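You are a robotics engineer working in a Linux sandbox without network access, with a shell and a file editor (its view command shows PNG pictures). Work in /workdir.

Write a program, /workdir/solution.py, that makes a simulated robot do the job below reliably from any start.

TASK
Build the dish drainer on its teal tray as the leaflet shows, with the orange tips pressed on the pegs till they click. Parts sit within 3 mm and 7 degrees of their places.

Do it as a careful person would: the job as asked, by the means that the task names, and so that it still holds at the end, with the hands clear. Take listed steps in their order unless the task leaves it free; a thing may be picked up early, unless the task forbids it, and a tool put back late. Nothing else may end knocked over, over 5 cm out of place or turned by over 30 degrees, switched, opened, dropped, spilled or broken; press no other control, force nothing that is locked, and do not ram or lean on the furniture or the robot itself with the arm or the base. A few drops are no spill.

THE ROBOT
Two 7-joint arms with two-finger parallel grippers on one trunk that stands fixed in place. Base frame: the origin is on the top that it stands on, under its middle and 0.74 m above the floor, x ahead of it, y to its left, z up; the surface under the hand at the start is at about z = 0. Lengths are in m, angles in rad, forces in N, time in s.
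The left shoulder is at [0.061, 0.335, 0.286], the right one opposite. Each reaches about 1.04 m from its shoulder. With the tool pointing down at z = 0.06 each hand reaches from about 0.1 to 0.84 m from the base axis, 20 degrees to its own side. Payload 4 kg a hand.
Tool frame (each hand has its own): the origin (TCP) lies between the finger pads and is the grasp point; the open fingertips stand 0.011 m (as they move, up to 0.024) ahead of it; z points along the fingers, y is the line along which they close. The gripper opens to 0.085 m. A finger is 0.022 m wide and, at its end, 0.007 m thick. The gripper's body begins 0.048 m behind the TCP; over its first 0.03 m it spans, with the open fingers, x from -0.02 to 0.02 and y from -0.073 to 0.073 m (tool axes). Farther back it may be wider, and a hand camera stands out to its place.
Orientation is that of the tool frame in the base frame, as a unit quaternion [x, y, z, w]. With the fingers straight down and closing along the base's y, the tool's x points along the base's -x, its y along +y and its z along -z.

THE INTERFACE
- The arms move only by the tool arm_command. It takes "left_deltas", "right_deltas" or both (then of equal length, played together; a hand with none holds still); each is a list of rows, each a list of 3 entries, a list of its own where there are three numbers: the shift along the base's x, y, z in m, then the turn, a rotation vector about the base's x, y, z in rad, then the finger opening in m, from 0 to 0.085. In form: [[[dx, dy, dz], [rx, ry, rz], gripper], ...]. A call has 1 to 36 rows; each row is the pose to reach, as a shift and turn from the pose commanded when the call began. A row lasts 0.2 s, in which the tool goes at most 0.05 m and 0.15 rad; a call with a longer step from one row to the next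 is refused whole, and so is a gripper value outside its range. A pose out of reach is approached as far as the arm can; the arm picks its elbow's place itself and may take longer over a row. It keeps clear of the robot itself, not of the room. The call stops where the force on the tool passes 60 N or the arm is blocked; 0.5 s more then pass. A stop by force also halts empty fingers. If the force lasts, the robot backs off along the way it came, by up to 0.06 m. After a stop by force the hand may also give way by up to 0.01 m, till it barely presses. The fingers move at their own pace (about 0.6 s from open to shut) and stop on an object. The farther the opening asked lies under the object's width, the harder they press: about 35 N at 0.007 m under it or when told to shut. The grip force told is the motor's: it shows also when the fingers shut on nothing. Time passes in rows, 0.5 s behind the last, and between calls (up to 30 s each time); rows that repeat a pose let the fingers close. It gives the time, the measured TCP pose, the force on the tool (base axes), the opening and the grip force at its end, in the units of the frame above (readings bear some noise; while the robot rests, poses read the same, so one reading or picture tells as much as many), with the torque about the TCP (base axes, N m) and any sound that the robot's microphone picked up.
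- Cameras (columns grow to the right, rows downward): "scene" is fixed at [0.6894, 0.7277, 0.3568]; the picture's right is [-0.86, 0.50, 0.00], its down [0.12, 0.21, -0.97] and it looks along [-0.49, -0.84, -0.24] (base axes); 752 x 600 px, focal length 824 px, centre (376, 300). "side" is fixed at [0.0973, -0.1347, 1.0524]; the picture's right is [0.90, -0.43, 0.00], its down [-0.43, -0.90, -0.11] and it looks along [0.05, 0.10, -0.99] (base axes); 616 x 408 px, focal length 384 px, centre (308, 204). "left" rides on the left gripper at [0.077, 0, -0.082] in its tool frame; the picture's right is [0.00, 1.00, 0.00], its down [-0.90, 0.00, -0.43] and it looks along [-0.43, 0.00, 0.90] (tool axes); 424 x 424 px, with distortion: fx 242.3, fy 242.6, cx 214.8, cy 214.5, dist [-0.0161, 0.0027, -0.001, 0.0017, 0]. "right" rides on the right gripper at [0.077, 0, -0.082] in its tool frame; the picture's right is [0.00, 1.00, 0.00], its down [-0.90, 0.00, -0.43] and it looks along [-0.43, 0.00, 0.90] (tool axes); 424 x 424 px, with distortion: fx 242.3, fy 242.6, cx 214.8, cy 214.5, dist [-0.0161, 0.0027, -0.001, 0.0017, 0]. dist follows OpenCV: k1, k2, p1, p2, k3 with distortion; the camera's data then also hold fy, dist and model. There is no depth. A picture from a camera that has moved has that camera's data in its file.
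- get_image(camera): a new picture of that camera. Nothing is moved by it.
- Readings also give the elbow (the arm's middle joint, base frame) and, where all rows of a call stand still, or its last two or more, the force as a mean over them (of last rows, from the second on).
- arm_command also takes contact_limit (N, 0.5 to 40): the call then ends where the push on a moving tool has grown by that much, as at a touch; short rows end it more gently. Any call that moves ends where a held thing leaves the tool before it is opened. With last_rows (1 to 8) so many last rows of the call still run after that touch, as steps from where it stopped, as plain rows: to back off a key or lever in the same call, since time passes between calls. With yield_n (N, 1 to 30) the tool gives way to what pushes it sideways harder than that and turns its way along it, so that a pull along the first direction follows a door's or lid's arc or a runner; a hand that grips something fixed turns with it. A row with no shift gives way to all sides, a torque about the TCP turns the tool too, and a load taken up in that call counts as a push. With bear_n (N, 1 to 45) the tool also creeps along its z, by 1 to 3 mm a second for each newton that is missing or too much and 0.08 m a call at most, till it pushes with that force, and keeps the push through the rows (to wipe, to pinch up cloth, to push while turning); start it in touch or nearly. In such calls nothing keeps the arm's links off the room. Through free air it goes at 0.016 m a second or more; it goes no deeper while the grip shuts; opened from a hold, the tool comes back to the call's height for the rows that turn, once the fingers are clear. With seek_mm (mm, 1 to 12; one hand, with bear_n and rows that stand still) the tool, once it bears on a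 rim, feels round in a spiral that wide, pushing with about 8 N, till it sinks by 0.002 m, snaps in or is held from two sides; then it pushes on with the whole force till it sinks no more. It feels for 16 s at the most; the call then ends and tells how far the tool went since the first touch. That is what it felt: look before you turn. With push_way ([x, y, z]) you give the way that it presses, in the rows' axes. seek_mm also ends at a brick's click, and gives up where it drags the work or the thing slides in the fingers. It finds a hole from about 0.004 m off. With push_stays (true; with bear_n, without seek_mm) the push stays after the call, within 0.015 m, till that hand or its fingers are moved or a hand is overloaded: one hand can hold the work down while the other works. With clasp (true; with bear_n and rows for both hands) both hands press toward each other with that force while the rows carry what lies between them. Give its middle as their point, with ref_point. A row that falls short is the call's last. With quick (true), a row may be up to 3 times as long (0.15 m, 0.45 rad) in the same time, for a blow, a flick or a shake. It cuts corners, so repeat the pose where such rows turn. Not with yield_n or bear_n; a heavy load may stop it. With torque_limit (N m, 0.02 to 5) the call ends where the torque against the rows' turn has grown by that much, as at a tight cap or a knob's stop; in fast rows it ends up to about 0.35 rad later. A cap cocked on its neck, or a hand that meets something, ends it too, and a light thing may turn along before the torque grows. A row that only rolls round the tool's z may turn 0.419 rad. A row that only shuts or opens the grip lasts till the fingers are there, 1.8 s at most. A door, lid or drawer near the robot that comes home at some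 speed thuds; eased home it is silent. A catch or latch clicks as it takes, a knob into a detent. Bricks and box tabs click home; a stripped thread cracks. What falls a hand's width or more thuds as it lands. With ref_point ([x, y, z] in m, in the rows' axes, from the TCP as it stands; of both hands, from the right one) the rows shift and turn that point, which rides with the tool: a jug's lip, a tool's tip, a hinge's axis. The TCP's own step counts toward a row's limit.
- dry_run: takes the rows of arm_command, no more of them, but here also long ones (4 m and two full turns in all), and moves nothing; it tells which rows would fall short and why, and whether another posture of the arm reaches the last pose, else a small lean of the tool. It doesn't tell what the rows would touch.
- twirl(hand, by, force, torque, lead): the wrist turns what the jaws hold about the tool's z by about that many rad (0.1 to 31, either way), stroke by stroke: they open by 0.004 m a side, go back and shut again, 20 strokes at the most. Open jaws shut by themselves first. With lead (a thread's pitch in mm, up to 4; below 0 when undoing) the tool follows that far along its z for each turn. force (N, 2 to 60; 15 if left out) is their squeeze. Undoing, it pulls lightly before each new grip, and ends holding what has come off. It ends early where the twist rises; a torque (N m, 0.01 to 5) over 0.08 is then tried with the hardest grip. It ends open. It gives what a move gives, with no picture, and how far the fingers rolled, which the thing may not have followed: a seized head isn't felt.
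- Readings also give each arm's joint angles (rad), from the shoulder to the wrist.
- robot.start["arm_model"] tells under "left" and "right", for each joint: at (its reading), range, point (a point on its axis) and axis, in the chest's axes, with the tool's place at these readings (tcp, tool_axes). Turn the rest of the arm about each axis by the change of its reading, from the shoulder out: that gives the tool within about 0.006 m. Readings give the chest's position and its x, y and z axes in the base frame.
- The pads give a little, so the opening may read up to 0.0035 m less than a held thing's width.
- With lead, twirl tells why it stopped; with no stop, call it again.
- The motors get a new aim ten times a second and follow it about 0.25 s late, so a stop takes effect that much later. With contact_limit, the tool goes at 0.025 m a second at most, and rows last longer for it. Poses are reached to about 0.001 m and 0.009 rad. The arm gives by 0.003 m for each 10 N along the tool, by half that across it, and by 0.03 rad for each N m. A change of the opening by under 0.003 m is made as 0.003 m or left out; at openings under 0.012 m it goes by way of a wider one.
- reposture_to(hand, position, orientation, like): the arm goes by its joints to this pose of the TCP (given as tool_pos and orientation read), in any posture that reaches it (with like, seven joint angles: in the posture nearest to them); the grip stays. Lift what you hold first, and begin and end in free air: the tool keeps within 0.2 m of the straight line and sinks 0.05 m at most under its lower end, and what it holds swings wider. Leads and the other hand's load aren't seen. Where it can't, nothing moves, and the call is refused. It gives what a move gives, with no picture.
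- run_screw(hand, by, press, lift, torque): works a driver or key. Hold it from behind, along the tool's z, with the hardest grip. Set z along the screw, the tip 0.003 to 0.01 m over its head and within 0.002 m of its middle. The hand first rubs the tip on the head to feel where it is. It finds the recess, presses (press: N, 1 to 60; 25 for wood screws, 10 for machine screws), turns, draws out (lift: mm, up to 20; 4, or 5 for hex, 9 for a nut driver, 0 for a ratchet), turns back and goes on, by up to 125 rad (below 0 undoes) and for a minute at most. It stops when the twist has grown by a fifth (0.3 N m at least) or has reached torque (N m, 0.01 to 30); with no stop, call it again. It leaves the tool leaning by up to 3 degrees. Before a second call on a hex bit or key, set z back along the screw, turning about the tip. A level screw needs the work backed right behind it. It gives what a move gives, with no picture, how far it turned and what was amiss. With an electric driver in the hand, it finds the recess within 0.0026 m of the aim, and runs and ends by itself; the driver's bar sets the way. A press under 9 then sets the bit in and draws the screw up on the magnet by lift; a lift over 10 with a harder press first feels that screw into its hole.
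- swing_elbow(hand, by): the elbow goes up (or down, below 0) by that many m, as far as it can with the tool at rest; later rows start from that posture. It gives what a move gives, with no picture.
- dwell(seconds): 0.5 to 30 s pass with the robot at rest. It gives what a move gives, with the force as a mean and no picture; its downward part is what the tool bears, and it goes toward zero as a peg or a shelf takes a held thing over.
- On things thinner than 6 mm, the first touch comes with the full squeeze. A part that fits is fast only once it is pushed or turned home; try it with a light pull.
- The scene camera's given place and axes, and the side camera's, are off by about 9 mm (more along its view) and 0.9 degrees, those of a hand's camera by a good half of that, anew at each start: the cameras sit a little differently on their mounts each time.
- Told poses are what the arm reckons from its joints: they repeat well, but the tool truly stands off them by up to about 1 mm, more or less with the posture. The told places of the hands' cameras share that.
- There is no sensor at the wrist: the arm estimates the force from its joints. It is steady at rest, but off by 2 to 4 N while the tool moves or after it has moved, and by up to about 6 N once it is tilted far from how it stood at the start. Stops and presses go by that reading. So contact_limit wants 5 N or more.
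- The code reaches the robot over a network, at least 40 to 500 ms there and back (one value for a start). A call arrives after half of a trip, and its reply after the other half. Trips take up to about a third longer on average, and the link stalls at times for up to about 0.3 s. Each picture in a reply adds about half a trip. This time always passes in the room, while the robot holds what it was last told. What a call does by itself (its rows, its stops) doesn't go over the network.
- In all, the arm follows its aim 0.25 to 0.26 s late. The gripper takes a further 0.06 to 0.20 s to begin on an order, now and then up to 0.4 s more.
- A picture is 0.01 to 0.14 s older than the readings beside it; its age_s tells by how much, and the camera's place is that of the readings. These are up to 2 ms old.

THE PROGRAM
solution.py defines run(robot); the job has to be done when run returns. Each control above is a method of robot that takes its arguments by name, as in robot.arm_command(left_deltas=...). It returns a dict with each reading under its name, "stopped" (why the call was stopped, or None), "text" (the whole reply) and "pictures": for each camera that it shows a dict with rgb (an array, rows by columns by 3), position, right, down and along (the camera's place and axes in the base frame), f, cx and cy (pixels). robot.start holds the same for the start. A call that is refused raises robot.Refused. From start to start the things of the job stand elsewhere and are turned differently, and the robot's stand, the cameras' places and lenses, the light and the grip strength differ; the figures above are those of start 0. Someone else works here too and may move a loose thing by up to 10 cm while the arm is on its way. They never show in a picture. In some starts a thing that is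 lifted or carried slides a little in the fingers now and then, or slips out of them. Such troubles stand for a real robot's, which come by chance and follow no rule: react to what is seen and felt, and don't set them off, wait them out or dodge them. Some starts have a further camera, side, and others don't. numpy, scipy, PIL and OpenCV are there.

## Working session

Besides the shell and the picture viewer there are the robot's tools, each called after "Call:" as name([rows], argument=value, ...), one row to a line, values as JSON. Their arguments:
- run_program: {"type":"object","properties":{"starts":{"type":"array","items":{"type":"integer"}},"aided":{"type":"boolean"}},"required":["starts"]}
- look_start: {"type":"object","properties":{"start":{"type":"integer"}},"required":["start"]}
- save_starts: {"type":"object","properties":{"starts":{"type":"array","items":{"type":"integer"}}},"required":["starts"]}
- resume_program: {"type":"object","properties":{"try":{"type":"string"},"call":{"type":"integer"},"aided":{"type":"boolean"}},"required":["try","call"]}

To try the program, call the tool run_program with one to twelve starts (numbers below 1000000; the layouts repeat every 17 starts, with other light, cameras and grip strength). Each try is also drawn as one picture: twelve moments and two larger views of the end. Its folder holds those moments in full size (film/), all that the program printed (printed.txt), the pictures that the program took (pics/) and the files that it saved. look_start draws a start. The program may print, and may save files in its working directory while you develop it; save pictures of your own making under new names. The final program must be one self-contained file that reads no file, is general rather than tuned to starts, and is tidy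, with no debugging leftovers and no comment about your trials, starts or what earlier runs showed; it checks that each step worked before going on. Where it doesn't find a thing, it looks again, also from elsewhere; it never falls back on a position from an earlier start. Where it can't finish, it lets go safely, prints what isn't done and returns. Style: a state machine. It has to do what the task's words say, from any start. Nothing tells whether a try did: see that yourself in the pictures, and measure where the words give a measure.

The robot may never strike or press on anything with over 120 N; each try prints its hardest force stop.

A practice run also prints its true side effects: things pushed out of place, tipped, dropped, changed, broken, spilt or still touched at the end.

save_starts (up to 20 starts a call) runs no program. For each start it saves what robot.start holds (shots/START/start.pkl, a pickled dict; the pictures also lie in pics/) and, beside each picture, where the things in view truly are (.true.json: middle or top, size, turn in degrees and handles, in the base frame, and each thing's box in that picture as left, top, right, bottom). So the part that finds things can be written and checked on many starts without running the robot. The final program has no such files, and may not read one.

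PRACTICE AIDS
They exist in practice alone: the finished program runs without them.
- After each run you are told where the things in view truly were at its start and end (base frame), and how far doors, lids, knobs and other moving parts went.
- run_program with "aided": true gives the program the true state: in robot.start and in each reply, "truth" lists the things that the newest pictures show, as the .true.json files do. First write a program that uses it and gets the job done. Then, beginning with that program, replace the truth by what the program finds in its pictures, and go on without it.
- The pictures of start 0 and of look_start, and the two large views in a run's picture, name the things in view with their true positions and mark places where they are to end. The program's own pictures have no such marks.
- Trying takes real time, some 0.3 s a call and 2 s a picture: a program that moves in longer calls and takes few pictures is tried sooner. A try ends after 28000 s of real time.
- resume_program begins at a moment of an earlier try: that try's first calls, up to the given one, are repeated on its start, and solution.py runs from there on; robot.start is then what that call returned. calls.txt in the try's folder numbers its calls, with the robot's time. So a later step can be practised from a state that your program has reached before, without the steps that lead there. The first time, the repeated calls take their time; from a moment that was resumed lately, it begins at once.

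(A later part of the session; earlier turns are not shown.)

```bash
cd /workdir; cat src/i_job.py
```

```text
# ---------------------------------------------------------------- the job

State = enum.Enum("State", "START SURVEY CALIBRATE TAKE_STOCK CHOOSE APPROACH GRASP CARRY ALIGN INSERT PRESS "
                           "RELEASE CHECK FIND RECOVER SET_DOWN INSPECT LEAVE DONE")
OVER_LEAFLETS = 0.3
SURVEY_SPOTS = ((0.2, 0.36), (0.46, 0.3), (0.27, 0.06))
WANTED = {HOOP_STAND: 1, PEG_STAND: 1, CUP: 1, TIP: 3}
FEELING = [np.eye(4)] + [shift(1.5 * MM * math.cos(a), 1.5 * MM * math.sin(a)) for a in np.radians([0, 180, 60, 240, 120, 300])]
MOST_SETBACKS, MOST_JAMS = 8, 4
TIME_ALLOWED = 3000
DOWN = [0, 0, -1]


class Blocked(Exception):
    """A move had no clear way, or didn't get to its end."""


class Job:
    """The state machine: each state is the method of its name, which returns the next state."""

    def __init__(self, robot):
        self.rig, self.table, self.slots = Rig(robot), Table(), leaflet_slots()
        self.slot, self.plan, self.failed_plans = self.slots[0], None, []
        self.hold = None  # while a part is in the hand, the tool's pose on it
        self.out = []  # the hands that aren't parked
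        self.calibrated, self.views = [], []
        self.surveys, self.inspections, self.tray_just_found = 0, 0, False

    def run(self, state=State.START):
        while state is not State.DONE:
            if self.rig.clock > TIME_ALLOWED or self.slot.setbacks > MOST_SETBACKS + 3:
                state = State.LEAVE
            try:
                state = getattr(self, state.name.lower())()
            except (Blocked, self.rig.robot.Refused):
                self.slot.setbacks += 1
                state = State.DONE if state is State.LEAVE else State.RECOVER
        undone = [slot.name for slot in self.slots if not slot.part]
        print("Not done: " + ", ".join(undone) + "." if undone else "The dish drainer is built.")

    # ---- moving and looking

    @property
    def tray(self):
        return self.slots[0].part

    @property
    def holding(self):
        return self.hold is not None

    def carried(self, hand):
        return [self.plan.part] if self.holding and hand == self.plan.hand else []

    def riding(self, hand):
        """Points of the hand and of what it holds, in the tool's frame."""
        points = hand_skin(round(max(self.rig.width(hand), self.rig.openings[hand]) / MM))
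        for part in self.carried(hand):
            points = np.r_[points, moved(inverse(self.plan.grasp), part.shape.skin)]
        return points

    def other_arm(self, hand):
        return sum((self.rig.arm(other) for other in self.out if other != hand), Solids())

    def obstacles(self, hand):
        return self.table.solids(*self.carried(hand)) + self.other_arm(hand)

    def travel(self, hand, goal, lowest=CRUISE):
        if hand not in self.out:
            self.out.append(hand)
        rows = route(hand, self.rig.tool(hand), goal, self.riding(hand), self.obstacles(hand), lowest)
        if rows is None or not self.rig.play(hand, rows + [goal]):
            raise Blocked

    def park_all(self, but=None):
        for hand in self.out[::-1]:
            if hand != but:
                self.travel(hand, parking(hand), CRUISE if self.calibrated else OVER_LEAFLETS)
                self.rig.reposture(hand, parking(hand))
                self.out.remove(hand)

    def rise(self, hand, level=CRUISE):
        self.rig.line(hand, lifted(self.rig.tool(hand), self.riding(hand), level), 0.02)

    def look(self, hand):
        for part in self.carried(hand):
            part.pose = self.rig.tool(hand) @ inverse(self.plan.grasp)
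        view = self.rig.look(hand)
        view.hand += self.other_arm(hand)
        return view

    def look_at_tray(self):
        """Pictures by the hands that are out, made to agree on the tray; and whether the tray shows."""
        own, *further = (self.look(hand) for hand in sorted(self.out, key=lambda hand: hand != self.plan.hand))
        if not self.table.confirm(self.tray, [own]):
            return [own, *further], bool(further) and self.table.confirm(self.tray, [own, *further])
        for view in further:
            self.table.register(view, self.tray)
        return [own, *further], True

    def look_round(self, hand, target, distance, slants, count, lowest=CRUISE):
        """Pictures of a point from several sides."""
        self.park_all(but=hand)
        views = []
        for tool in viewpoints(hand, self.rig.tool(hand), self.riding(hand), self.obstacles(hand), target, distance, slants, count, lowest):
            self.travel(hand, tool, lowest - 0.01)
            views.append(self.look(hand))
            for part in self.carried(hand):
                views[-1].hand += part.shape.solids.at(part.pose)
        return views

    def overview(self, hands):
        """Pictures of the whole table from high up, from other places each time."""
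        scatter, views = np.random.default_rng(self.surveys).uniform(-0.06, 0.06, 2) * (self.surveys > 0), []
        self.surveys += 1
        lowest = CRUISE if self.calibrated else OVER_LEAFLETS + 0.01
        for hand in sorted(hands, key=lambda hand: hand not in self.out):
            for x, y in SURVEY_SPOTS + scatter:
                views += self.look_round(hand, (x, y if hand == "left" else -y, 0), 0.48, (0, 10, 20), 1, lowest)
        return views

    def close_views(self, body):
        place = np.r_[moved(body.pose, body.shape.middle[None])[0, :2], 0.03]
        hand = self.plan.hand if self.holding else self.nearest_hand(place)
        self.back_off()
        if not self.holding:
            self.rig.openings[hand] = 0.085
        return self.look_round(hand, place, 0.39 if self.holding else 0.29, (10, 22, 34), 4)

    def back_off(self):
        for hand in self.out:
            self.rise(hand)

    def nearest_hand(self, place):
        return min(HANDS, key=lambda hand: np.linalg.norm(SHOULDER[hand] - place) - 0.2 * (hand in self.out))

    # ---- the part in work

    def seat(self):
        """The pose that the part is to have."""
        return self.slot.base.part.pose @ self.slot.seat @ self.plan.ending

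    def tool_over_seat(self, height):
        """The tool's pose with the part upright, its foot that high over the seat."""
        seat, tray = self.seat(), self.tray.pose
        return frame(seat[:3, 3] + height * seat[:3, 2], (tray @ levelled(inverse(tray) @ seat))[:3, :3]) @ self.plan.grasp

    def height_left(self):
        """How far the held part still is over its seat."""
        return misfit(self.rig.tool(self.plan.hand) @ inverse(self.plan.grasp), self.seat())[1]

    def still_holding(self):
        if self.holding and abs(self.rig.width(self.plan.hand) - self.plan.width) > 4.5 * MM:
            self.plan.part.pose = self.rig.tool(self.plan.hand) @ inverse(self.plan.grasp)
            self.open_jaws(TAKING_PLAY)
        return self.holding

    def open_jaws(self, play):
        self.rig.jaws(self.plan.hand, min(self.plan.width + play, 0.085))
        self.hold = None

    def held_plans(self, seat):
        plan = self.plan
        return plans_for(plan.part, seat, self.table.solids(plan.part), {plan.hand: 0}, (plan.grasp, plan.grip))

    def put_aside(self):
        """Lowers the held part till it touches a free place of the table, and lets go."""
        self.plan = self.plan if self.plan.aside else next(self.held_plans(None), self.plan)
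        hand, part = self.plan.hand, self.plan.part
        with contextlib.suppress(Blocked):
            self.park_all(but=hand)
            if self.plan.aside:
                self.travel(hand, lifted(self.plan.ending @ self.plan.grasp, self.riding(hand)))
        lowest = moved(self.rig.tool(hand), self.riding(hand))[:, 2].min()
        self.rig.line(hand, shift(z=-lowest - 3 * MM) @ self.rig.tool(hand), 0.005, contact_limit=7)
        part.pose = self.rig.tool(hand) @ inverse(self.plan.grasp)
        self.open_jaws(LEAVING_PLAY)
        self.rise(hand)

    def sits_right(self, part, views=None):
        """Whether the pictures, or else new ones, show a part in its seat, as closely as the task asks."""
        if views is None:
            views = self.look_at_tray()[0]
        else:
            self.table.confirm(self.tray, views)
        if not self.table.confirm(part, views):
            return False
        beside, above, lean = misfit(part.pose, part.host.pose @ part.seat)
        return beside < 3 * MM and above < 3 * MM and lean < 7 * DEG

    def lose(self, body):
        self.slot.setbacks += 1
        self.table.lost = [other for other in self.table.lost if other is not body] + [body]
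        return State.FIND

    def watch(self):
        """Brings the free hand to where it sees the held part from the side; tells whether it could."""
        hand, part = OTHER[self.plan.hand], self.plan.part
        arm = self.other_arm(hand)
        obstacles = self.table.solids(part) + arm + arm.at(shift(z=-self.height_left()))
        target = moved(part.pose, part.shape.middle[None] / 2)[0]
        tools = viewpoints(hand, self.rig.tool(hand), self.riding(hand), obstacles, target, 0.32, (35, 45, 55), 1,
                           along=self.rig.tool(self.plan.hand)[:3, 1])
        for tool in tools:
            self.travel(hand, tool, CRUISE - 0.01)
        return bool(tools)

    def held_fit(self, views):
        """The held part's fit, and whether it seems to have slid; one view may be deceived in that."""
        part, grip = self.plan.part, self.plan.grip
        expected = self.rig.tool(self.plan.hand) @ inverse(self.hold)
        firm, slid = (fit(part.shape, expected, views, self.table.solids(part).grown(MM), grip.play(sliding),
                          expected @ grip.pinch(self.hold)) for sliding in (False, True))
        gain = (slid.evidence - firm.evidence) / max(slid.evidence, 1) * (gap(slid.pose, firm.pose)[0] > 1.5 * MM)
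        return slid if gain > (0.04 if len(views) > 1 else 0.25) else firm, gain > 0.04

    def sight(self):
        """Measures the held part and its seat; gives the state to go to where that fails.

        In any doubt the other hand comes and adds its view.
        """
        part, base, tool = self.plan.part, self.slot.base.part, self.rig.tool(self.plan.hand)
        if not self.still_holding():
            return self.lose(part)
        views, tray_shows = self.look_at_tray()
        base_shows = tray_shows if base is self.tray else self.table.confirm(base, views)
        found, has_slid = self.held_fit(views)
        doubt = has_slid or found.quality < SEEN[part.shape] + 0.05 or not base_shows or self.plan.jams or -tool[2, 2] < 0.75
        if doubt and len(self.out) == 1 and self.watch():
            return self.sight()
        if not (tray_shows or base_shows) and not self.tray_just_found:
            return self.lose(self.tray)
        if base is not self.tray and not base_shows:
            self.slot.base.part = None
            self.lose(base)
            return State.SET_DOWN
        if found.quality < SEEN[part.shape] - 0.05:
            raise Blocked
        part.pose, self.plan.grasp = found.pose, inverse(found.pose) @ tool
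        slid, turned = gap(self.plan.grasp, self.hold)
        if slid > 3 * MM or turned > 3 * DEG:
            self.hold = self.plan.grip.settled(self.plan.grasp)
            return self.replan()
        return None

    def replan(self):
        """Sees whether a part that slid in the fingers can still be set in, and turned which way."""
        plans = list(self.held_plans(self.slot.base.part.pose @ self.slot.seat))
        if not plans:
            return State.SET_DOWN
        if any(np.allclose(plan.ending, self.plan.ending) for plan in plans):
            return None
        self.plan.ending = plans[0].ending
        return State.CARRY

    def best_plan(self, part):
        """The best untried way for a part to its seat: straight there, or by putting it down another way first."""
        seat, obstacles = self.slot.base.part.pose @ self.slot.seat, self.table.solids(part)
        extra = 0 if self.plan and part is self.plan.part else 20

        def untried(goal):
            plans = plans_for(part, goal, obstacles, {hand: extra + 0.4 * (hand not in self.out) for hand in HANDS})
            return (plan for plan in plans if not any(plan.resembles(other) for other in self.failed_plans))

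        plans = list(itertools.islice(untried(seat), 1))
        if not part.host and (not plans or plans[0].cost > extra + 5):
            plans.append(way_round(part, seat, obstacles, untried(None)))
        return min(filter(None, plans), key=lambda plan: plan.cost, default=None)

    # ---- the states

    def start(self):
        for hand in HANDS:
            self.rise(hand, OVER_LEAFLETS + 0.05)
        for hand in HANDS:
            self.rig.reposture(hand, parking(hand))
        self.out = []
        return State.SURVEY

    def survey(self):
        """Finds the tray, and the leaflets that the hands have to keep clear of."""
        if self.surveys > 3:
            return State.LEAVE
        self.table, self.calibrated = Table(), []
        self.views = self.overview(HANDS)
        self.slots[0].part = next(iter(self.table.discover(TRAY, self.views, 1)), None)
        self.table.discover_leaflets(self.views)
        return State.CALIBRATE if self.tray and (self.table.having(LEAFLET) or self.surveys > 1) else State.SURVEY

    def calibrate(self):
        """Finds how each hand's camera truly sits, from pictures of the tray."""
        hand = next(hand for hand in HANDS[::-1] if hand not in self.calibrated)
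        views = self.look_round(hand, self.tray.pose[:3, 3], 0.3, (10, 28), 5)
        found = views and calibrate(TRAY, self.tray.pose, views)
        if not found or found.quality < 0.62:
            self.rig.mounts[hand].error = np.zeros(7)
            return State.SURVEY
        self.table.move(self.tray, found.pose)
        self.views += views
        self.calibrated.append(hand)
        return State.TAKE_STOCK if len(self.calibrated) == len(HANDS) else State.CALIBRATE

    def take_stock(self):
        """Finds the parts, in the pictures at hand or else in new ones."""
        views, self.views, complete = self.views or self.overview(HANDS), [], True
        for shape, count in WANTED.items():
            unknown = count - len(self.table.having(shape))
            if unknown > 0:
                complete &= len(self.table.discover(shape, views, unknown)) == unknown
        return State.CHOOSE if complete or self.surveys > 2 else State.TAKE_STOCK

    def choose(self):
        """Takes the leaflet's next step, and picks the part, the hand and the grasp for it."""
        open_slots = [slot for slot in self.slots[1:] if not slot.part and slot.base.part and slot.setbacks < MOST_SETBACKS]
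        if not open_slots:
            return State.INSPECT
        self.slot = open_slots[0]
        parts = [part for part in self.table.known(*(slot.part for slot in self.slots)) if part.shape is self.slot.shape]
        if not parts:
            self.slot.setbacks += 1
            lost = [body for body in self.table.lost if body.shape is self.slot.shape]
            return self.lose(lost[0]) if lost else State.TAKE_STOCK
        plan = min(filter(None, map(self.best_plan, parts)), key=lambda plan: plan.cost, default=None)
        if plan is None:
            self.failed_plans = []
            return self.lose(parts[self.slot.setbacks % len(parts)])
        self.plan = plan
        return State.APPROACH

    def approach(self):
        """Looks at the part from close by, to see that it is still there and just where."""
        hand, part = self.plan.hand, self.plan.part
        self.park_all(but=hand)
        self.rig.openings[hand] = min(self.plan.width + TAKING_PLAY, 0.085)
        self.travel(hand, lifted(part.pose @ self.plan.grasp @ shift(z=-0.06), self.riding(hand)))
        views = [self.look(hand)]
        if part.host:
            self.table.confirm(part.host, views)
        return State.GRASP if self.table.confirm(part, views) else self.lose(part)

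    def grasp(self):
        """Goes down to the part, sees it between the fingers, and takes it."""
        hand, part = self.plan.hand, self.plan.part
        goal = part.pose @ self.plan.grasp
        self.rig.line(hand, lifted(goal, self.riding(hand)))
        arrived = self.rig.line(hand, goal, 0.01, contact_limit=12)
        if not self.table.confirm(part, [self.look(hand)]):
            return self.lose(part)
        if not arrived and gap(self.rig.tool(hand), goal)[0] > 4 * MM:
            raise Blocked
        self.rig.jaws(hand, max(self.plan.width - 10 * MM, 0))
        self.plan.grasp = self.hold = self.plan.grip.settled(inverse(part.pose) @ self.rig.tool(hand))
        part.host = None
        if self.rig.width(hand) < self.plan.width - 4.5 * MM:
            part.not_at += (moved(part.pose, np.multiply([self.plan.grip.point], MM))[0],)
        if not self.still_holding():
            self.failed_plans.append(self.plan)
            return self.lose(part)
        part.not_at = ()
        self.rig.line(hand, shift(z=0.03) @ self.rig.tool(hand), 0.01)
        return State.CARRY

    def carry(self):
        """Brings the part high over its seat."""
        hand = self.plan.hand
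        if not self.still_holding():
            return self.lose(self.plan.part)
        if self.plan.aside or self.plan.jams >= MOST_JAMS or self.slot.setbacks >= MOST_SETBACKS:
            return State.SET_DOWN
        self.park_all(but=hand)
        self.travel(hand, lifted(self.tool_over_seat(self.slot.depth + 0.03), self.riding(hand)))
        return self.sight() or State.ALIGN

    def align(self):
        """Lowers the part to just over its seat, correcting by the pictures."""
        hand = self.plan.hand
        for clear in np.array([18, 4, 4, 4]) * MM:
            if not self.rig.line(hand, self.tool_over_seat(self.slot.depth + clear), 0.01, contact_limit=10):
                raise Blocked
            trouble = self.sight()
            if trouble:
                return trouble
            if clear < 5 * MM and misfit(self.plan.part.pose, self.seat())[0] < 0.7 * MM:
                break
        return State.INSERT

    def insert(self):
        """Lowers the part into its seat; where it meets the rim instead, it feels for the opening."""
        hand, depth = self.plan.hand, self.slot.depth
        firmly_held = self.plan.grip.firm
        self.rig.heard.clear()
        for offset in FEELING[:1] if firmly_held else FEELING:
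            mouth, inside, home = (offset @ self.tool_over_seat(height) for height in (depth + 3 * MM, depth - 6 * MM, -5 * MM))
            rows = straight(self.rig.tool(hand), mouth, 2 * MM) + straight(mouth, inside, 2 * MM) + straight(inside, home, 4 * MM)
            self.rig.play(hand, rows, contact_limit=7)
            if firmly_held and self.still_holding() and self.height_left() > 3.5 * MM:
                self.rig.play(hand, [self.rig.tool(hand)] * 5, bear_n=10, seek_mm=4, push_way=DOWN)
            if not self.still_holding() or self.height_left() < -4 * MM:
                break
            if self.height_left() < depth - 4 * MM:
                return State.PRESS
        raise Blocked

    def press(self):
        """Presses the part home, a tip till it clicks."""
        hand, part = self.plan.hand, self.plan.part
        for force in (25, 35) if part.shape is TIP else (12,):
            if not self.is_home():
                self.rig.play(hand, [self.rig.tool(hand)] * 5, bear_n=force, push_way=DOWN)
                self.rig.unload(hand)
        if self.still_holding() and self.is_home():
            part.host, part.seat = self.slot.base.part, self.slot.seat @ self.plan.ending
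            if part.shape is TIP or self.plan.grip.firm or self.sits_right(part):
                return State.RELEASE
            part.host = None
        raise Blocked

    def is_home(self):
        if self.plan.part.shape is TIP:
            return "snap" in "".join(self.rig.heard)
        return self.height_left() < 3 * MM

    def release(self):
        hand = self.plan.hand
        self.rig.unload(hand)
        self.open_jaws(LEAVING_PLAY)
        self.rig.line(hand, lifted(shift(z=0.04) @ self.rig.tool(hand), self.riding(hand)), 0.015)
        return State.CHECK

    def check(self):
        """Sees that the part stayed in its seat."""
        part = self.plan.part
        if not self.sits_right(part) and not self.sits_right(part, self.close_views(part)):
            return self.lose(part)
        self.slot.part, self.failed_plans, self.tray_just_found = part, [], False
        return State.CHOOSE

    def find(self):
        """Looks for a lost thing round where it was, then all over the table."""
        table, body, views = self.table, self.table.lost[-1], []
        seats = [slot.base.part.pose @ slot.seat for slot in self.slots[1:] if slot.shape is body.shape and slot.base.part]
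        seats += [stand.pose @ seat for stand in table.bodies for shape, seat in STOCK.get(stand.shape, ()) if shape is body.shape]
        for wide in (False, True):
            views += self.overview([self.plan.hand] if self.holding else HANDS) if wide else self.close_views(body)
            host = body.host
            in_place = host and (table.confirm(host, views) or table.rediscover(host, views)) and table.confirm(body, views)
            if in_place or table.rediscover(body, views, seats):
                table.lost.pop()
                self.tray_just_found |= body is self.tray
                break
        if self.tray in table.lost:
            return State.LEAVE
        return State.CARRY if self.holding else State.CHOOSE

    def recover(self):
        """Backs off after a move that failed."""
        had_part, has_part = self.holding, self.still_holding()
        self.back_off()
        if len(self.calibrated) < len(HANDS):
            return State.START
        if has_part:
            self.plan.jams, self.tray_just_found = self.plan.jams + 1, False
            return State.FIND if self.tray in self.table.lost else State.CARRY
        if had_part:
            self.slot.setbacks -= 1
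            return self.lose(self.plan.part)
        if self.plan:
            self.failed_plans.append(self.plan)
        return State.CHOOSE

    def set_down(self):
        """Lets go of a part that can't be set in as it is held."""
        self.put_aside()
        self.slot.setbacks += 1
        return State.CHOOSE

    def inspect(self):
        """Looks at the whole drainer from two sides; what has left its seat is done again."""
        self.inspections += 1
        middle = self.tray.pose[:3, 3] + [0, 0, 0.05]
        views = self.look_round(self.nearest_hand(middle), middle, 0.33, (15, 30), 2)
        for slot in self.slots[1:]:
            part = slot.part
            if part and not self.sits_right(part, views) and not self.sits_right(part, self.close_views(part)):
                self.slot, slot.part = slot, None
                if self.inspections < 3:
                    return self.lose(part)
        return State.LEAVE

    def leave(self):
        if self.still_holding():
            self.put_aside()
        self.park_all()
        return State.DONE


def run(robot):
    Job(robot).run()
```

```bash
cd /workdir; cat src/a_geom.py src/b_kit.py src/c_arm.py
```

```text
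import contextlib
import dataclasses
import enum
import functools
import itertools
import math
from dataclasses import dataclass, field

import cv2
import numpy as np
from scipy.spatial.transform import Rotation

MM = 0.001
DEG = math.pi / 180
HANDS = ("left", "right")
OTHER = {"left": "right", "right": "left"}


# ---------------------------------------------------------------- poses

def shift(x=0.0, y=0.0, z=0.0):
    """4x4 translations; the arguments broadcast."""
    xyz = np.stack(np.broadcast_arrays(x, y, z), -1)
    pose = np.tile(np.eye(4), xyz.shape[:-1] + (1, 1))
    pose[..., :3, 3] = xyz
    return pose


def turn(axis, angle):
    """4x4 rotations about the axis "x", "y" or "z"."""
    i, j = {"x": (1, 2), "y": (2, 0), "z": (0, 1)}[axis]
    pose = np.tile(np.eye(4), np.shape(angle) + (1, 1))
    pose[..., i, i] = pose[..., j, j] = np.cos(angle)
    pose[..., j, i] = np.sin(angle)
    pose[..., i, j] = -np.sin(angle)
    return pose


def frame(position, rotation):
    pose = np.eye(4)
    pose[:3, :3], pose[:3, 3] = rotation, position
    return pose


def inverse(pose):
    return np.linalg.inv(pose)


def moved(pose, points):
    """Points (n, 3) taken through one pose or a stack of poses."""
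    return points @ np.swapaxes(pose[..., :3, :3], -1, -2) + pose[..., None, :3, 3]


def nudged(pose, step):
    """Poses shifted by step[:3] and turned about their own origin by step[3:], in base axes."""
    step = np.asarray(step, float)
    result = np.tile(pose, step.shape[:-1] + (1, 1))
    result[..., :3, :3] = Rotation.from_rotvec(step[..., 3:]).as_matrix() @ pose[:3, :3]
    result[..., :3, 3] += step[..., :3]
    return result


def difference(to, start):
    """The step for which nudged(start, step) is `to`."""
    spin = Rotation.from_matrix(to[:3, :3] @ start[:3, :3].T).as_rotvec()
    return np.r_[to[:3, 3] - start[:3, 3], spin]


def gap(a, b):
    """Distance and angle between two poses."""
    step = difference(a, b)
    return np.linalg.norm(step[:3]), np.linalg.norm(step[3:])


def levelled(pose):
    """The nearest pose that stands upright on the table."""
    return shift(*pose[:2, 3]) @ turn("z", math.atan2(pose[1, 0], pose[0, 0]))


def unit(vectors):
    return vectors / np.maximum(np.linalg.norm(vectors, axis=-1, keepdims=True), 1e-12)


def grid(*axes):
    """All combinations of the values on the axes, one array for each axis."""
    return [a.ravel() for a in np.meshgrid(*axes, indexing="ij")]


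TOOL_DOWN = turn("y", math.pi)



# ---------------------------------------------------------------- shapes

TEAL, PALE, GREY, PAPER, ORANGE, YELLOW, WOOD, DARK = range(8)


class Solids:
    """Boxes and cylinders (round about their z), each with a pose and half sizes."""

    def __init__(self, poses=(), halves=(), rounds=()):
        self.poses = np.reshape(poses, (-1, 4, 4))
        self.halves = np.reshape(halves, (-1, 3))
        self.rounds = np.array(rounds, bool)

    def __add__(self, other):
        return Solids(np.r_[self.poses, other.poses], np.r_[self.halves, other.halves],
                      np.r_[self.rounds, other.rounds])

    def at(self, pose):
        return Solids(pose @ self.poses, self.halves, self.rounds)

    def grown(self, by):
        return Solids(self.poses, self.halves + by, self.rounds)

    def near(self, point, within):
        keep = self.distances(point[None])[:, 0] < within
        return Solids(self.poses[keep], self.halves[keep], self.rounds[keep])

    def local(self, points):
        return (points - self.poses[:, None, :3, 3]) @ self.poses[:, :3, :3]

    def distances(self, points):
        """Signed distance from each solid (rows) to each point (columns)."""
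        local = np.abs(self.local(points))
        local[self.rounds, :, 0] = np.hypot(local[self.rounds, :, 0], local[self.rounds, :, 1])
        beyond = local - self.halves[:, None]
        beyond[self.rounds, :, 1] = -1
        return np.linalg.norm(np.maximum(beyond, 0), axis=-1) + np.minimum(beyond.max(-1), 0)

    def distance(self, points):
        return self.distances(points).min(0, initial=1.0)

    def hide(self, eye, points):
        """Which of the points lie behind or inside a solid, seen from the eye."""
        start = self.local(eye[None])
        way = self.local(points) - start + 1e-12
        middle, spread = -start / way, self.halves[:, None] / np.abs(way)
        flat = (way[..., :2] ** 2).sum(-1)
        closest = -(way[..., :2] * start[..., :2]).sum(-1) / flat
        chord = closest ** 2 + (self.halves[:, :1] ** 2 - (start[..., :2] ** 2).sum(-1)) / flat
        middle[self.rounds, :, :2] = closest[self.rounds, :, None]
        spread[self.rounds, :, :2] = np.sqrt(np.maximum(chord[self.rounds, :, None], 0))
        enter, leave = (middle - spread).max(-1), (middle + spread).min(-1)
        return (np.maximum(enter, 0) < np.minimum(leave, 1)).any(0)

    def skin(self, spacing):
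        """Points along the long edges and round the rims, for clearance tests."""
        points = []
        for pose, half, is_round in zip(self.poses, self.halves, self.rounds):
            heights = np.linspace(-1, 1, 2 + int(2 * half[2] / max(spacing, half[:2].min())))
            angle, z = grid(np.arange(8) * math.pi / 4, heights)
            across = np.c_[np.cos(angle), np.sin(angle)]
            points.append(moved(pose, np.c_[across if is_round else np.round(across), z] * half))
        return np.concatenate(points)


class Shape:
    """A rigid thing: solids that hide and collide, and edge samples that show in a picture.

    It is described in mm. An edge sample holds a point, the edge's direction, the way into the
    material (none for the side of a tube), the radius that the edge is rounded with, the colour on
    its inner side and whether it also shows where it is not part of the outline.
    """

    def __init__(self, name, colour, spacing=3.0):
        self.name, self.colour, self.spacing = name, colour, spacing
        self.solids, self.edges = Solids(), np.zeros((0, 12))

    def skin(self):
        return self.solids.skin(10 * MM)

    def middle(self):
        return (self.skin.min(0) + self.skin.max(0)) / 2

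    def solid(self, pose, half, is_round=False):
        scaled = frame(pose[:3, 3] * MM, pose[:3, :3])
        self.solids += Solids(scaled, np.multiply(half, MM), [is_round])

    def samples(self, points, along, inward=(0, 0, 0), radius=0.0, colour=None, inner=False):
        rows = np.zeros((len(points), 12))
        rows[:, :3], rows[:, 3:6], rows[:, 6:9] = points * MM, unit(along), unit(np.array(inward, float))
        rows[:, 9:] = radius * MM, self.colour if colour is None else colour, inner
        self.edges = np.r_[self.edges, rows]

    def line(self, start, end, inward=(0, 0, 0), least=1, **look):
        way = np.subtract(end, start)
        count = max(least, round(np.linalg.norm(way) / self.spacing))
        self.samples(start + np.outer((np.arange(count) + 0.5) / count, way), way, inward, **look)

    def ring(self, pose, radius, rise, **look):
        """A circle round the pose's z; its material lies above it (rise 1) or below it (rise -1)."""
        angle = np.linspace(0, 2 * math.pi, 24, endpoint=False)
        out = np.c_[np.cos(angle), np.sin(angle), 0 * angle]
        axes = pose[:3, :3].T
        self.samples(moved(pose, out * radius), np.cross([0, 0, 1], out) @ axes, ([0, 0, rise] - out) @ axes, **look)

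    def rod(self, start, end, radius, ends=(), colour=None, outline=True, inner=False):
        """A cylinder; `ends` holds -1 where its first rim shows and 1 where its last one does."""
        way = np.subtract(end, start)
        half = np.linalg.norm(way) / 2
        pose = frame(np.add(start, end) / 2, Rotation.align_vectors([way], [[0, 0, 1]])[0].as_matrix())
        self.solid(pose, (radius, radius, half), True)
        if outline:
            self.line(start, end, radius=radius, colour=colour)
            self.line(end, start, radius=radius, colour=colour)
        for side in ends:
            self.ring(pose @ shift(z=side * half), radius, -side, colour=colour, inner=inner and side > 0)

    def block(self, low, high):
        self.solid(shift(*np.add(low, high) / 2), np.subtract(high, low) / 2)

    def walls(self, middle, half, foot, top):
        """Four walls, 3 mm thick, round a rectangle."""
        for axis, side in zip(*grid([0, 1], [-1, 1])):
            way = np.eye(2)[axis]
            self.solid(shift(*(middle + side * way * np.subtract(half, 1.5)), (foot + top) / 2),
                       (*np.where(way, 1.5, half), (top - foot) / 2))

    def outline(self, low, high, rounding=0.0, top=False):
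        """The twelve edges of a box; with `top` the upper four also count inside the outline."""
        middle, half = np.add(low, high) / 2, np.subtract(high, low) / 2 - rounding
        for axis in range(3):
            for corner in zip(*grid([-1, 1], [-1, 1])):
                out, way = np.insert(corner, axis, 0), np.eye(3)[axis]
                start, end = middle + half * (out - way), middle + half * (out + way)
                self.line(start, end, -out, 6, radius=rounding, inner=top and out[2] > 0)

    def carrying(self, riders, with_edges):
        """This shape joined with others, given as (shape, pose) pairs; a filled socket shows no rim."""
        whole = Shape(self.name, self.colour)
        whole.solids, whole.edges = self.solids, self.edges
        for shape, pose in riders:
            whole.solids += shape.solids.at(pose)
            whole.edges = whole.edges[shape.solids.at(pose).distance(whole.edges[:, :3]) > 1.8 * MM]
            if with_edges:
                rows = shape.edges.copy()
                rows[:, :9] = (rows[:, :9].reshape(-1, 3) @ pose[:3, :3].T).reshape(-1, 9)
                rows[:, :3] += pose[:3, 3]
                whole.edges = np.r_[whole.edges, rows]
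        return whole


# ---------------------------------------------------------------- the kit (mm)

HOOP_SOCKETS = (-108.5, -76.5, -44.5, -12.5)
PEG_SOCKETS = ((36, 42), (96, -42), (36, -42))
RECESS = (96.5, 25.5)


def tray_shape():
    tray = Shape("tray", TEAL, 4.0)
    tray.block((-134.5, -71.5, 0), (134.5, 71.5, 14))
    tray.walls((0, 0), (134.5, 71.5), 12, 17.5)
    tray.walls(RECESS, (31, 38), 12, 26)
    tray.outline((-135, -72, 0), (135, 72, 18), rounding=1)
    sockets = [(x, y, 30, 8, 4.3) for x in HOOP_SOCKETS for y in (-40, 40)]
    for x, y, top, outer, bore in sockets + [(x, y, 34, 10.5, 6.3) for x, y in PEG_SOCKETS]:
        tray.rod((x, y, 12), (x, y, top - 1.6), outer, outline=False)
        tray.ring(shift(x, y, top - 1.6), bore, 0, colour=DARK, inner=True)
    return tray


def hoop_shape():
    hoop = Shape("hoop", PALE)
    hoop.rod((0, -19, 84.5), (0, 19, 84.5), 6.5, ends=(-1, 1), colour=GREY)
    for side in (-1, 1):
        bend = [(0, side * (25 + 15 * math.cos(a)), 69.5 + 15 * math.sin(a)) for a in np.arange(5) * math.pi / 8]
        hoop.rod((0, side * 40, 0), bend[0], 4, ends=(-1,))
        for start, end in zip(bend, bend[1:] + [(0, side * 20, 84.5)]):
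            hoop.rod(start, end, 4)
        hoop.ring(shift(0, side * 20, 84.5) @ turn("x", -side * math.pi / 2), 4, 1, inner=True)
    return hoop


def cup_shape():
    cup = Shape("cup", PALE, 4.0)
    cup.outline((-27, -34, 0), (27, 34, 78), top=True)
    cup.block((-27, -34, 0), (27, 34, 4))
    cup.walls((0, 0), (27, 34), 0, 78)
    for side in (-1, 1):
        cup.line((side * 24, -31, 78), (side * 24, 31, 78), (side, 0, -1), inner=True)
        cup.line((-24, side * 31, 78), (24, side * 31, 78), (0, side, -1), inner=True)
    return cup


def divider_shape():
    divider = Shape("divider", YELLOW)
    divider.block((-23.3, -1.7, 0), (23.3, 1.7, 76))
    divider.outline((-23.3, -1.5, 0), (23.3, 1.5, 76), top=True)
    divider.block((-13.2, -5.2, 76), (13.2, 5.2, 93.2))
    divider.outline((-14, -6, 76), (14, 6, 94), rounding=2.5)
    return divider


def peg_shape():
    peg = Shape("peg", WOOD)
    peg.rod((0, 0, 0), (0, 0, 94.5), 6, ends=(-1, 1), inner=True)
    peg.rod((0, 0, 94.5), (0, 0, 104), 4, ends=(1,), inner=True)
    return peg


def tip_shape():
    tip = Shape("tip", ORANGE, 2.0)
    tip.rod((0, 0, 0), (0, 0, 13.5), 9.5, ends=(-1, 1))
    tip.rod((0, 0, 13.5), (0, 0, 17), 6, ends=(1,), outline=False, inner=True)
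    return tip


def stand_shape(name, half_x, half_y, height):
    stand = Shape(name, WOOD, 5.0)
    stand.block((-half_x, -half_y, 0), (half_x, half_y, height))
    stand.outline((-half_x, -half_y, 0), (half_x, half_y, height), top=True)
    return stand


def leaflet_shape():
    """A page that leans back on a prop, with its foot along x."""
    leaflet = Shape("leaflet", PAPER, 10.0)
    page = shift(0, -96, 6.5) @ turn("x", 60 * DEG)
    leaflet.solid(page @ shift(0, 148, -8), (211, 152, 8))
    leaflet.block((-211, -20, 0), (211, 96, 100))
    corners = moved(page, np.array([(-211, 0, 0), (211, 0, 0), (211, 300, 0), (-211, 300, 0)], float))
    for start, end in zip(corners, np.roll(corners, -1, 0)):
        leaflet.line(start, end, corners.mean(0) - (start + end) / 2, inner=True)
    return leaflet


TRAY, HOOP, CUP, DIVIDER, PEG, TIP, LEAFLET = (
    make() for make in (tray_shape, hoop_shape, cup_shape, divider_shape, peg_shape, tip_shape, leaflet_shape))
WALL = Shape("wall", PALE)
WALL.block((0, -1000, 0), (200, 1000, 1000))
HOOP_STAND = stand_shape("hoop stand", 75, 52, 26)
PEG_STAND = stand_shape("peg stand", 32, 90, 28)
STOCK = {
    HOOP_STAND: [(HOOP, shift(x * MM, 0, 8 * MM)) for x in (-60, -20, 20, 60)],
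    PEG_STAND: [(DIVIDER, shift(0, 66 * MM, 8 * MM))] + [(PEG, shift(0, y * MM, 8 * MM)) for y in (20, -24, -68)],
}

# ---------------------------------------------------------------- the arms

SHOULDER = {"left": np.array([0.06, 0.33, 0.286]), "right": np.array([0.06, -0.33, 0.286])}
UPPER_ARM, FOREARM, WRIST_TO_TOOL = 0.4208, 0.3143, 0.3095
# Postures keep the elbow on top: azimuth, shoulder, elbow, forearm roll, wrist bend, wrist roll.
POSTURE_LOW = np.array([-2.6, -0.7, 0.45, -1.8, 0.35, -2.7])
POSTURE_HIGH = np.array([2.6, 1.6, 2.47, 1.8, 1.9, 2.7])
CAMERA_ON_TOOL = shift(0.077, 0, -0.082) @ turn("y", -25.4 * DEG) @ turn("z", 90 * DEG)


def posture_for(hand, tool):
    """Inverse kinematics for one tool pose or a stack of them."""
    wrist = tool[..., :3, 3] - WRIST_TO_TOOL * tool[..., :3, 2] - SHOULDER[hand]
    span = np.linalg.norm(wrist, axis=-1)
    cosine = (span ** 2 - UPPER_ARM ** 2 - FOREARM ** 2) / (2 * UPPER_ARM * FOREARM)
    elbow = np.arccos(np.clip(cosine, -1, 1))
    azimuth = np.arctan2(wrist[..., 1], wrist[..., 0])
    shoulder = np.arccos(wrist[..., 2] / span) - np.arctan2(
        FOREARM * np.sin(elbow), UPPER_ARM + FOREARM * np.cos(elbow))
    m = turn("y", -shoulder - elbow) @ turn("z", -azimuth) @ tool @ turn("z", math.pi)
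    return np.stack([azimuth, shoulder, elbow, np.arctan2(m[..., 1, 2], m[..., 0, 2]),
                     np.arccos(np.clip(m[..., 2, 2], -1, 1)), np.arctan2(m[..., 2, 1], -m[..., 2, 0])], -1)


def tool_for(hand, posture):
    """Forward kinematics for one posture or a stack of them."""
    azimuth, shoulder, elbow, roll, bend, wrist = np.moveaxis(posture, -1, 0)
    return (shift(*SHOULDER[hand]) @ turn("z", azimuth) @ turn("y", shoulder) @ shift(z=UPPER_ARM)
            @ turn("y", elbow) @ shift(z=FOREARM) @ turn("z", roll) @ turn("y", bend)
            @ turn("z", wrist + math.pi) @ shift(z=WRIST_TO_TOOL))


def forearm(hand, tool):
    """Points along the forearm's axis for a tool pose."""
    azimuth, shoulder, elbow = posture_for(hand, tool)[:3]
    link = shift(*SHOULDER[hand]) @ turn("z", azimuth) @ turn("y", shoulder) @ shift(z=UPPER_ARM) @ turn("y", elbow)
    return moved(link, np.outer(np.linspace(0, FOREARM, 8), [0, 0, 1]))


def joint_room(hand, tool):
    """How far (rad) the tightest joint stays from its limit; below 0 is out of reach."""
    posture = posture_for(hand, tool)
    return np.minimum(posture - POSTURE_LOW, POSTURE_HIGH - posture).min(-1)


def joint_angles(hand, posture):
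    """The seven joint readings that belong to a posture."""
    side = 1 if hand == "left" else -1
    azimuth, shoulder, elbow, roll, bend, wrist = posture
    return [-side * azimuth, shoulder, 0.0, elbow, side * roll, bend, side * wrist]


def straight(start, end, stride=0.04, swing=0.13):
    """Row poses along the straight line from start to end."""
    distance, angle = gap(end, start)
    count = max(1, math.ceil(max(distance / stride, angle / swing)))
    return list(nudged(start, np.outer(np.arange(1, count + 1) / count, difference(end, start))))


def sweep(hand, start, end):
    """Row poses from start to end that change the posture evenly, and so stay in reach."""
    first, last = posture_for(hand, start), posture_for(hand, end)
    share = np.linspace(0, 1, 41)
    fine = tool_for(hand, first + np.outer(share, last - first))
    lengths = np.linalg.norm(np.diff(fine[:, :3, 3], axis=0), axis=1)
    angles = Rotation.from_matrix(fine[1:, :3, :3] @ np.swapaxes(fine[:-1, :3, :3], 1, 2)).magnitude()
    rows = np.r_[0, np.cumsum(np.maximum(lengths / 0.04, angles / 0.135) + 1e-9)]
    share = np.interp(np.linspace(0, rows[-1], math.ceil(rows[-1]) + 1)[1:], rows, share)
    return list(tool_for(hand, first + np.outer(share, last - first)))


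FINGER_HALF = 11 * MM


def fingertip(width):
    """How far the fingertips stand ahead of the tool's origin at an opening."""
    return math.sqrt(0.057 ** 2 - (width / 2 - 0.0054) ** 2) - 0.0323


@functools.lru_cache(maxsize=None)
def hand_solids(opening_mm):
    """Fingers, palm, camera and wrist in the tool's frame."""
    hand = Shape("hand", DARK)
    face, end = opening_mm / 2, fingertip(opening_mm * MM) / MM
    curl = 0.8 * (1 - opening_mm / 85)
    inner, outer = (face + 7.7, end - 44.5), (face + 25.7, end - 51)
    knuckle = (30.6 + 31.7 * math.cos(curl - 0.12), -83.5 + 31.7 * math.sin(curl - 0.12))
    links = [((face + 3.7, end - 3.7), (face + 3.7, end - 38), 11, 3.7),
             ((face + 9, end - 23), (face + 10, end - 45), 11, 4),
             (inner, outer, 13.5, 6.5), ((13.2, -77.5), inner, 19.5, 6.5),
             (knuckle, outer, 13.5, 6), ((30.6, -83.5), knuckle, 13.5, 7)]
    for side in (-1, 1):
        for (y0, z0), (y1, z1), wide, thick in links:
            pose = shift(0, side * (y0 + y1) / 2, (z0 + z1) / 2) @ turn("x", math.atan2(side * (y0 - y1), z1 - z0))
            hand.solid(pose, (wide, thick, math.hypot(y1 - y0, z1 - z0) / 2 + thick))
    hand.block((-30, -38, -90), (30, 38, -64))
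    hand.rod((0, 0, -90), (0, 0, -355), 46)
    hand.block((-75, -25, -130), (-30, 25, -80))
    hand.block((40, -45, -185), (75, 45, -145))
    return hand.solids


CAMERA_SOLIDS = Solids(CAMERA_ON_TOOL @ shift(z=-0.012), (0.017, 0.017, 0.017), [False])
```

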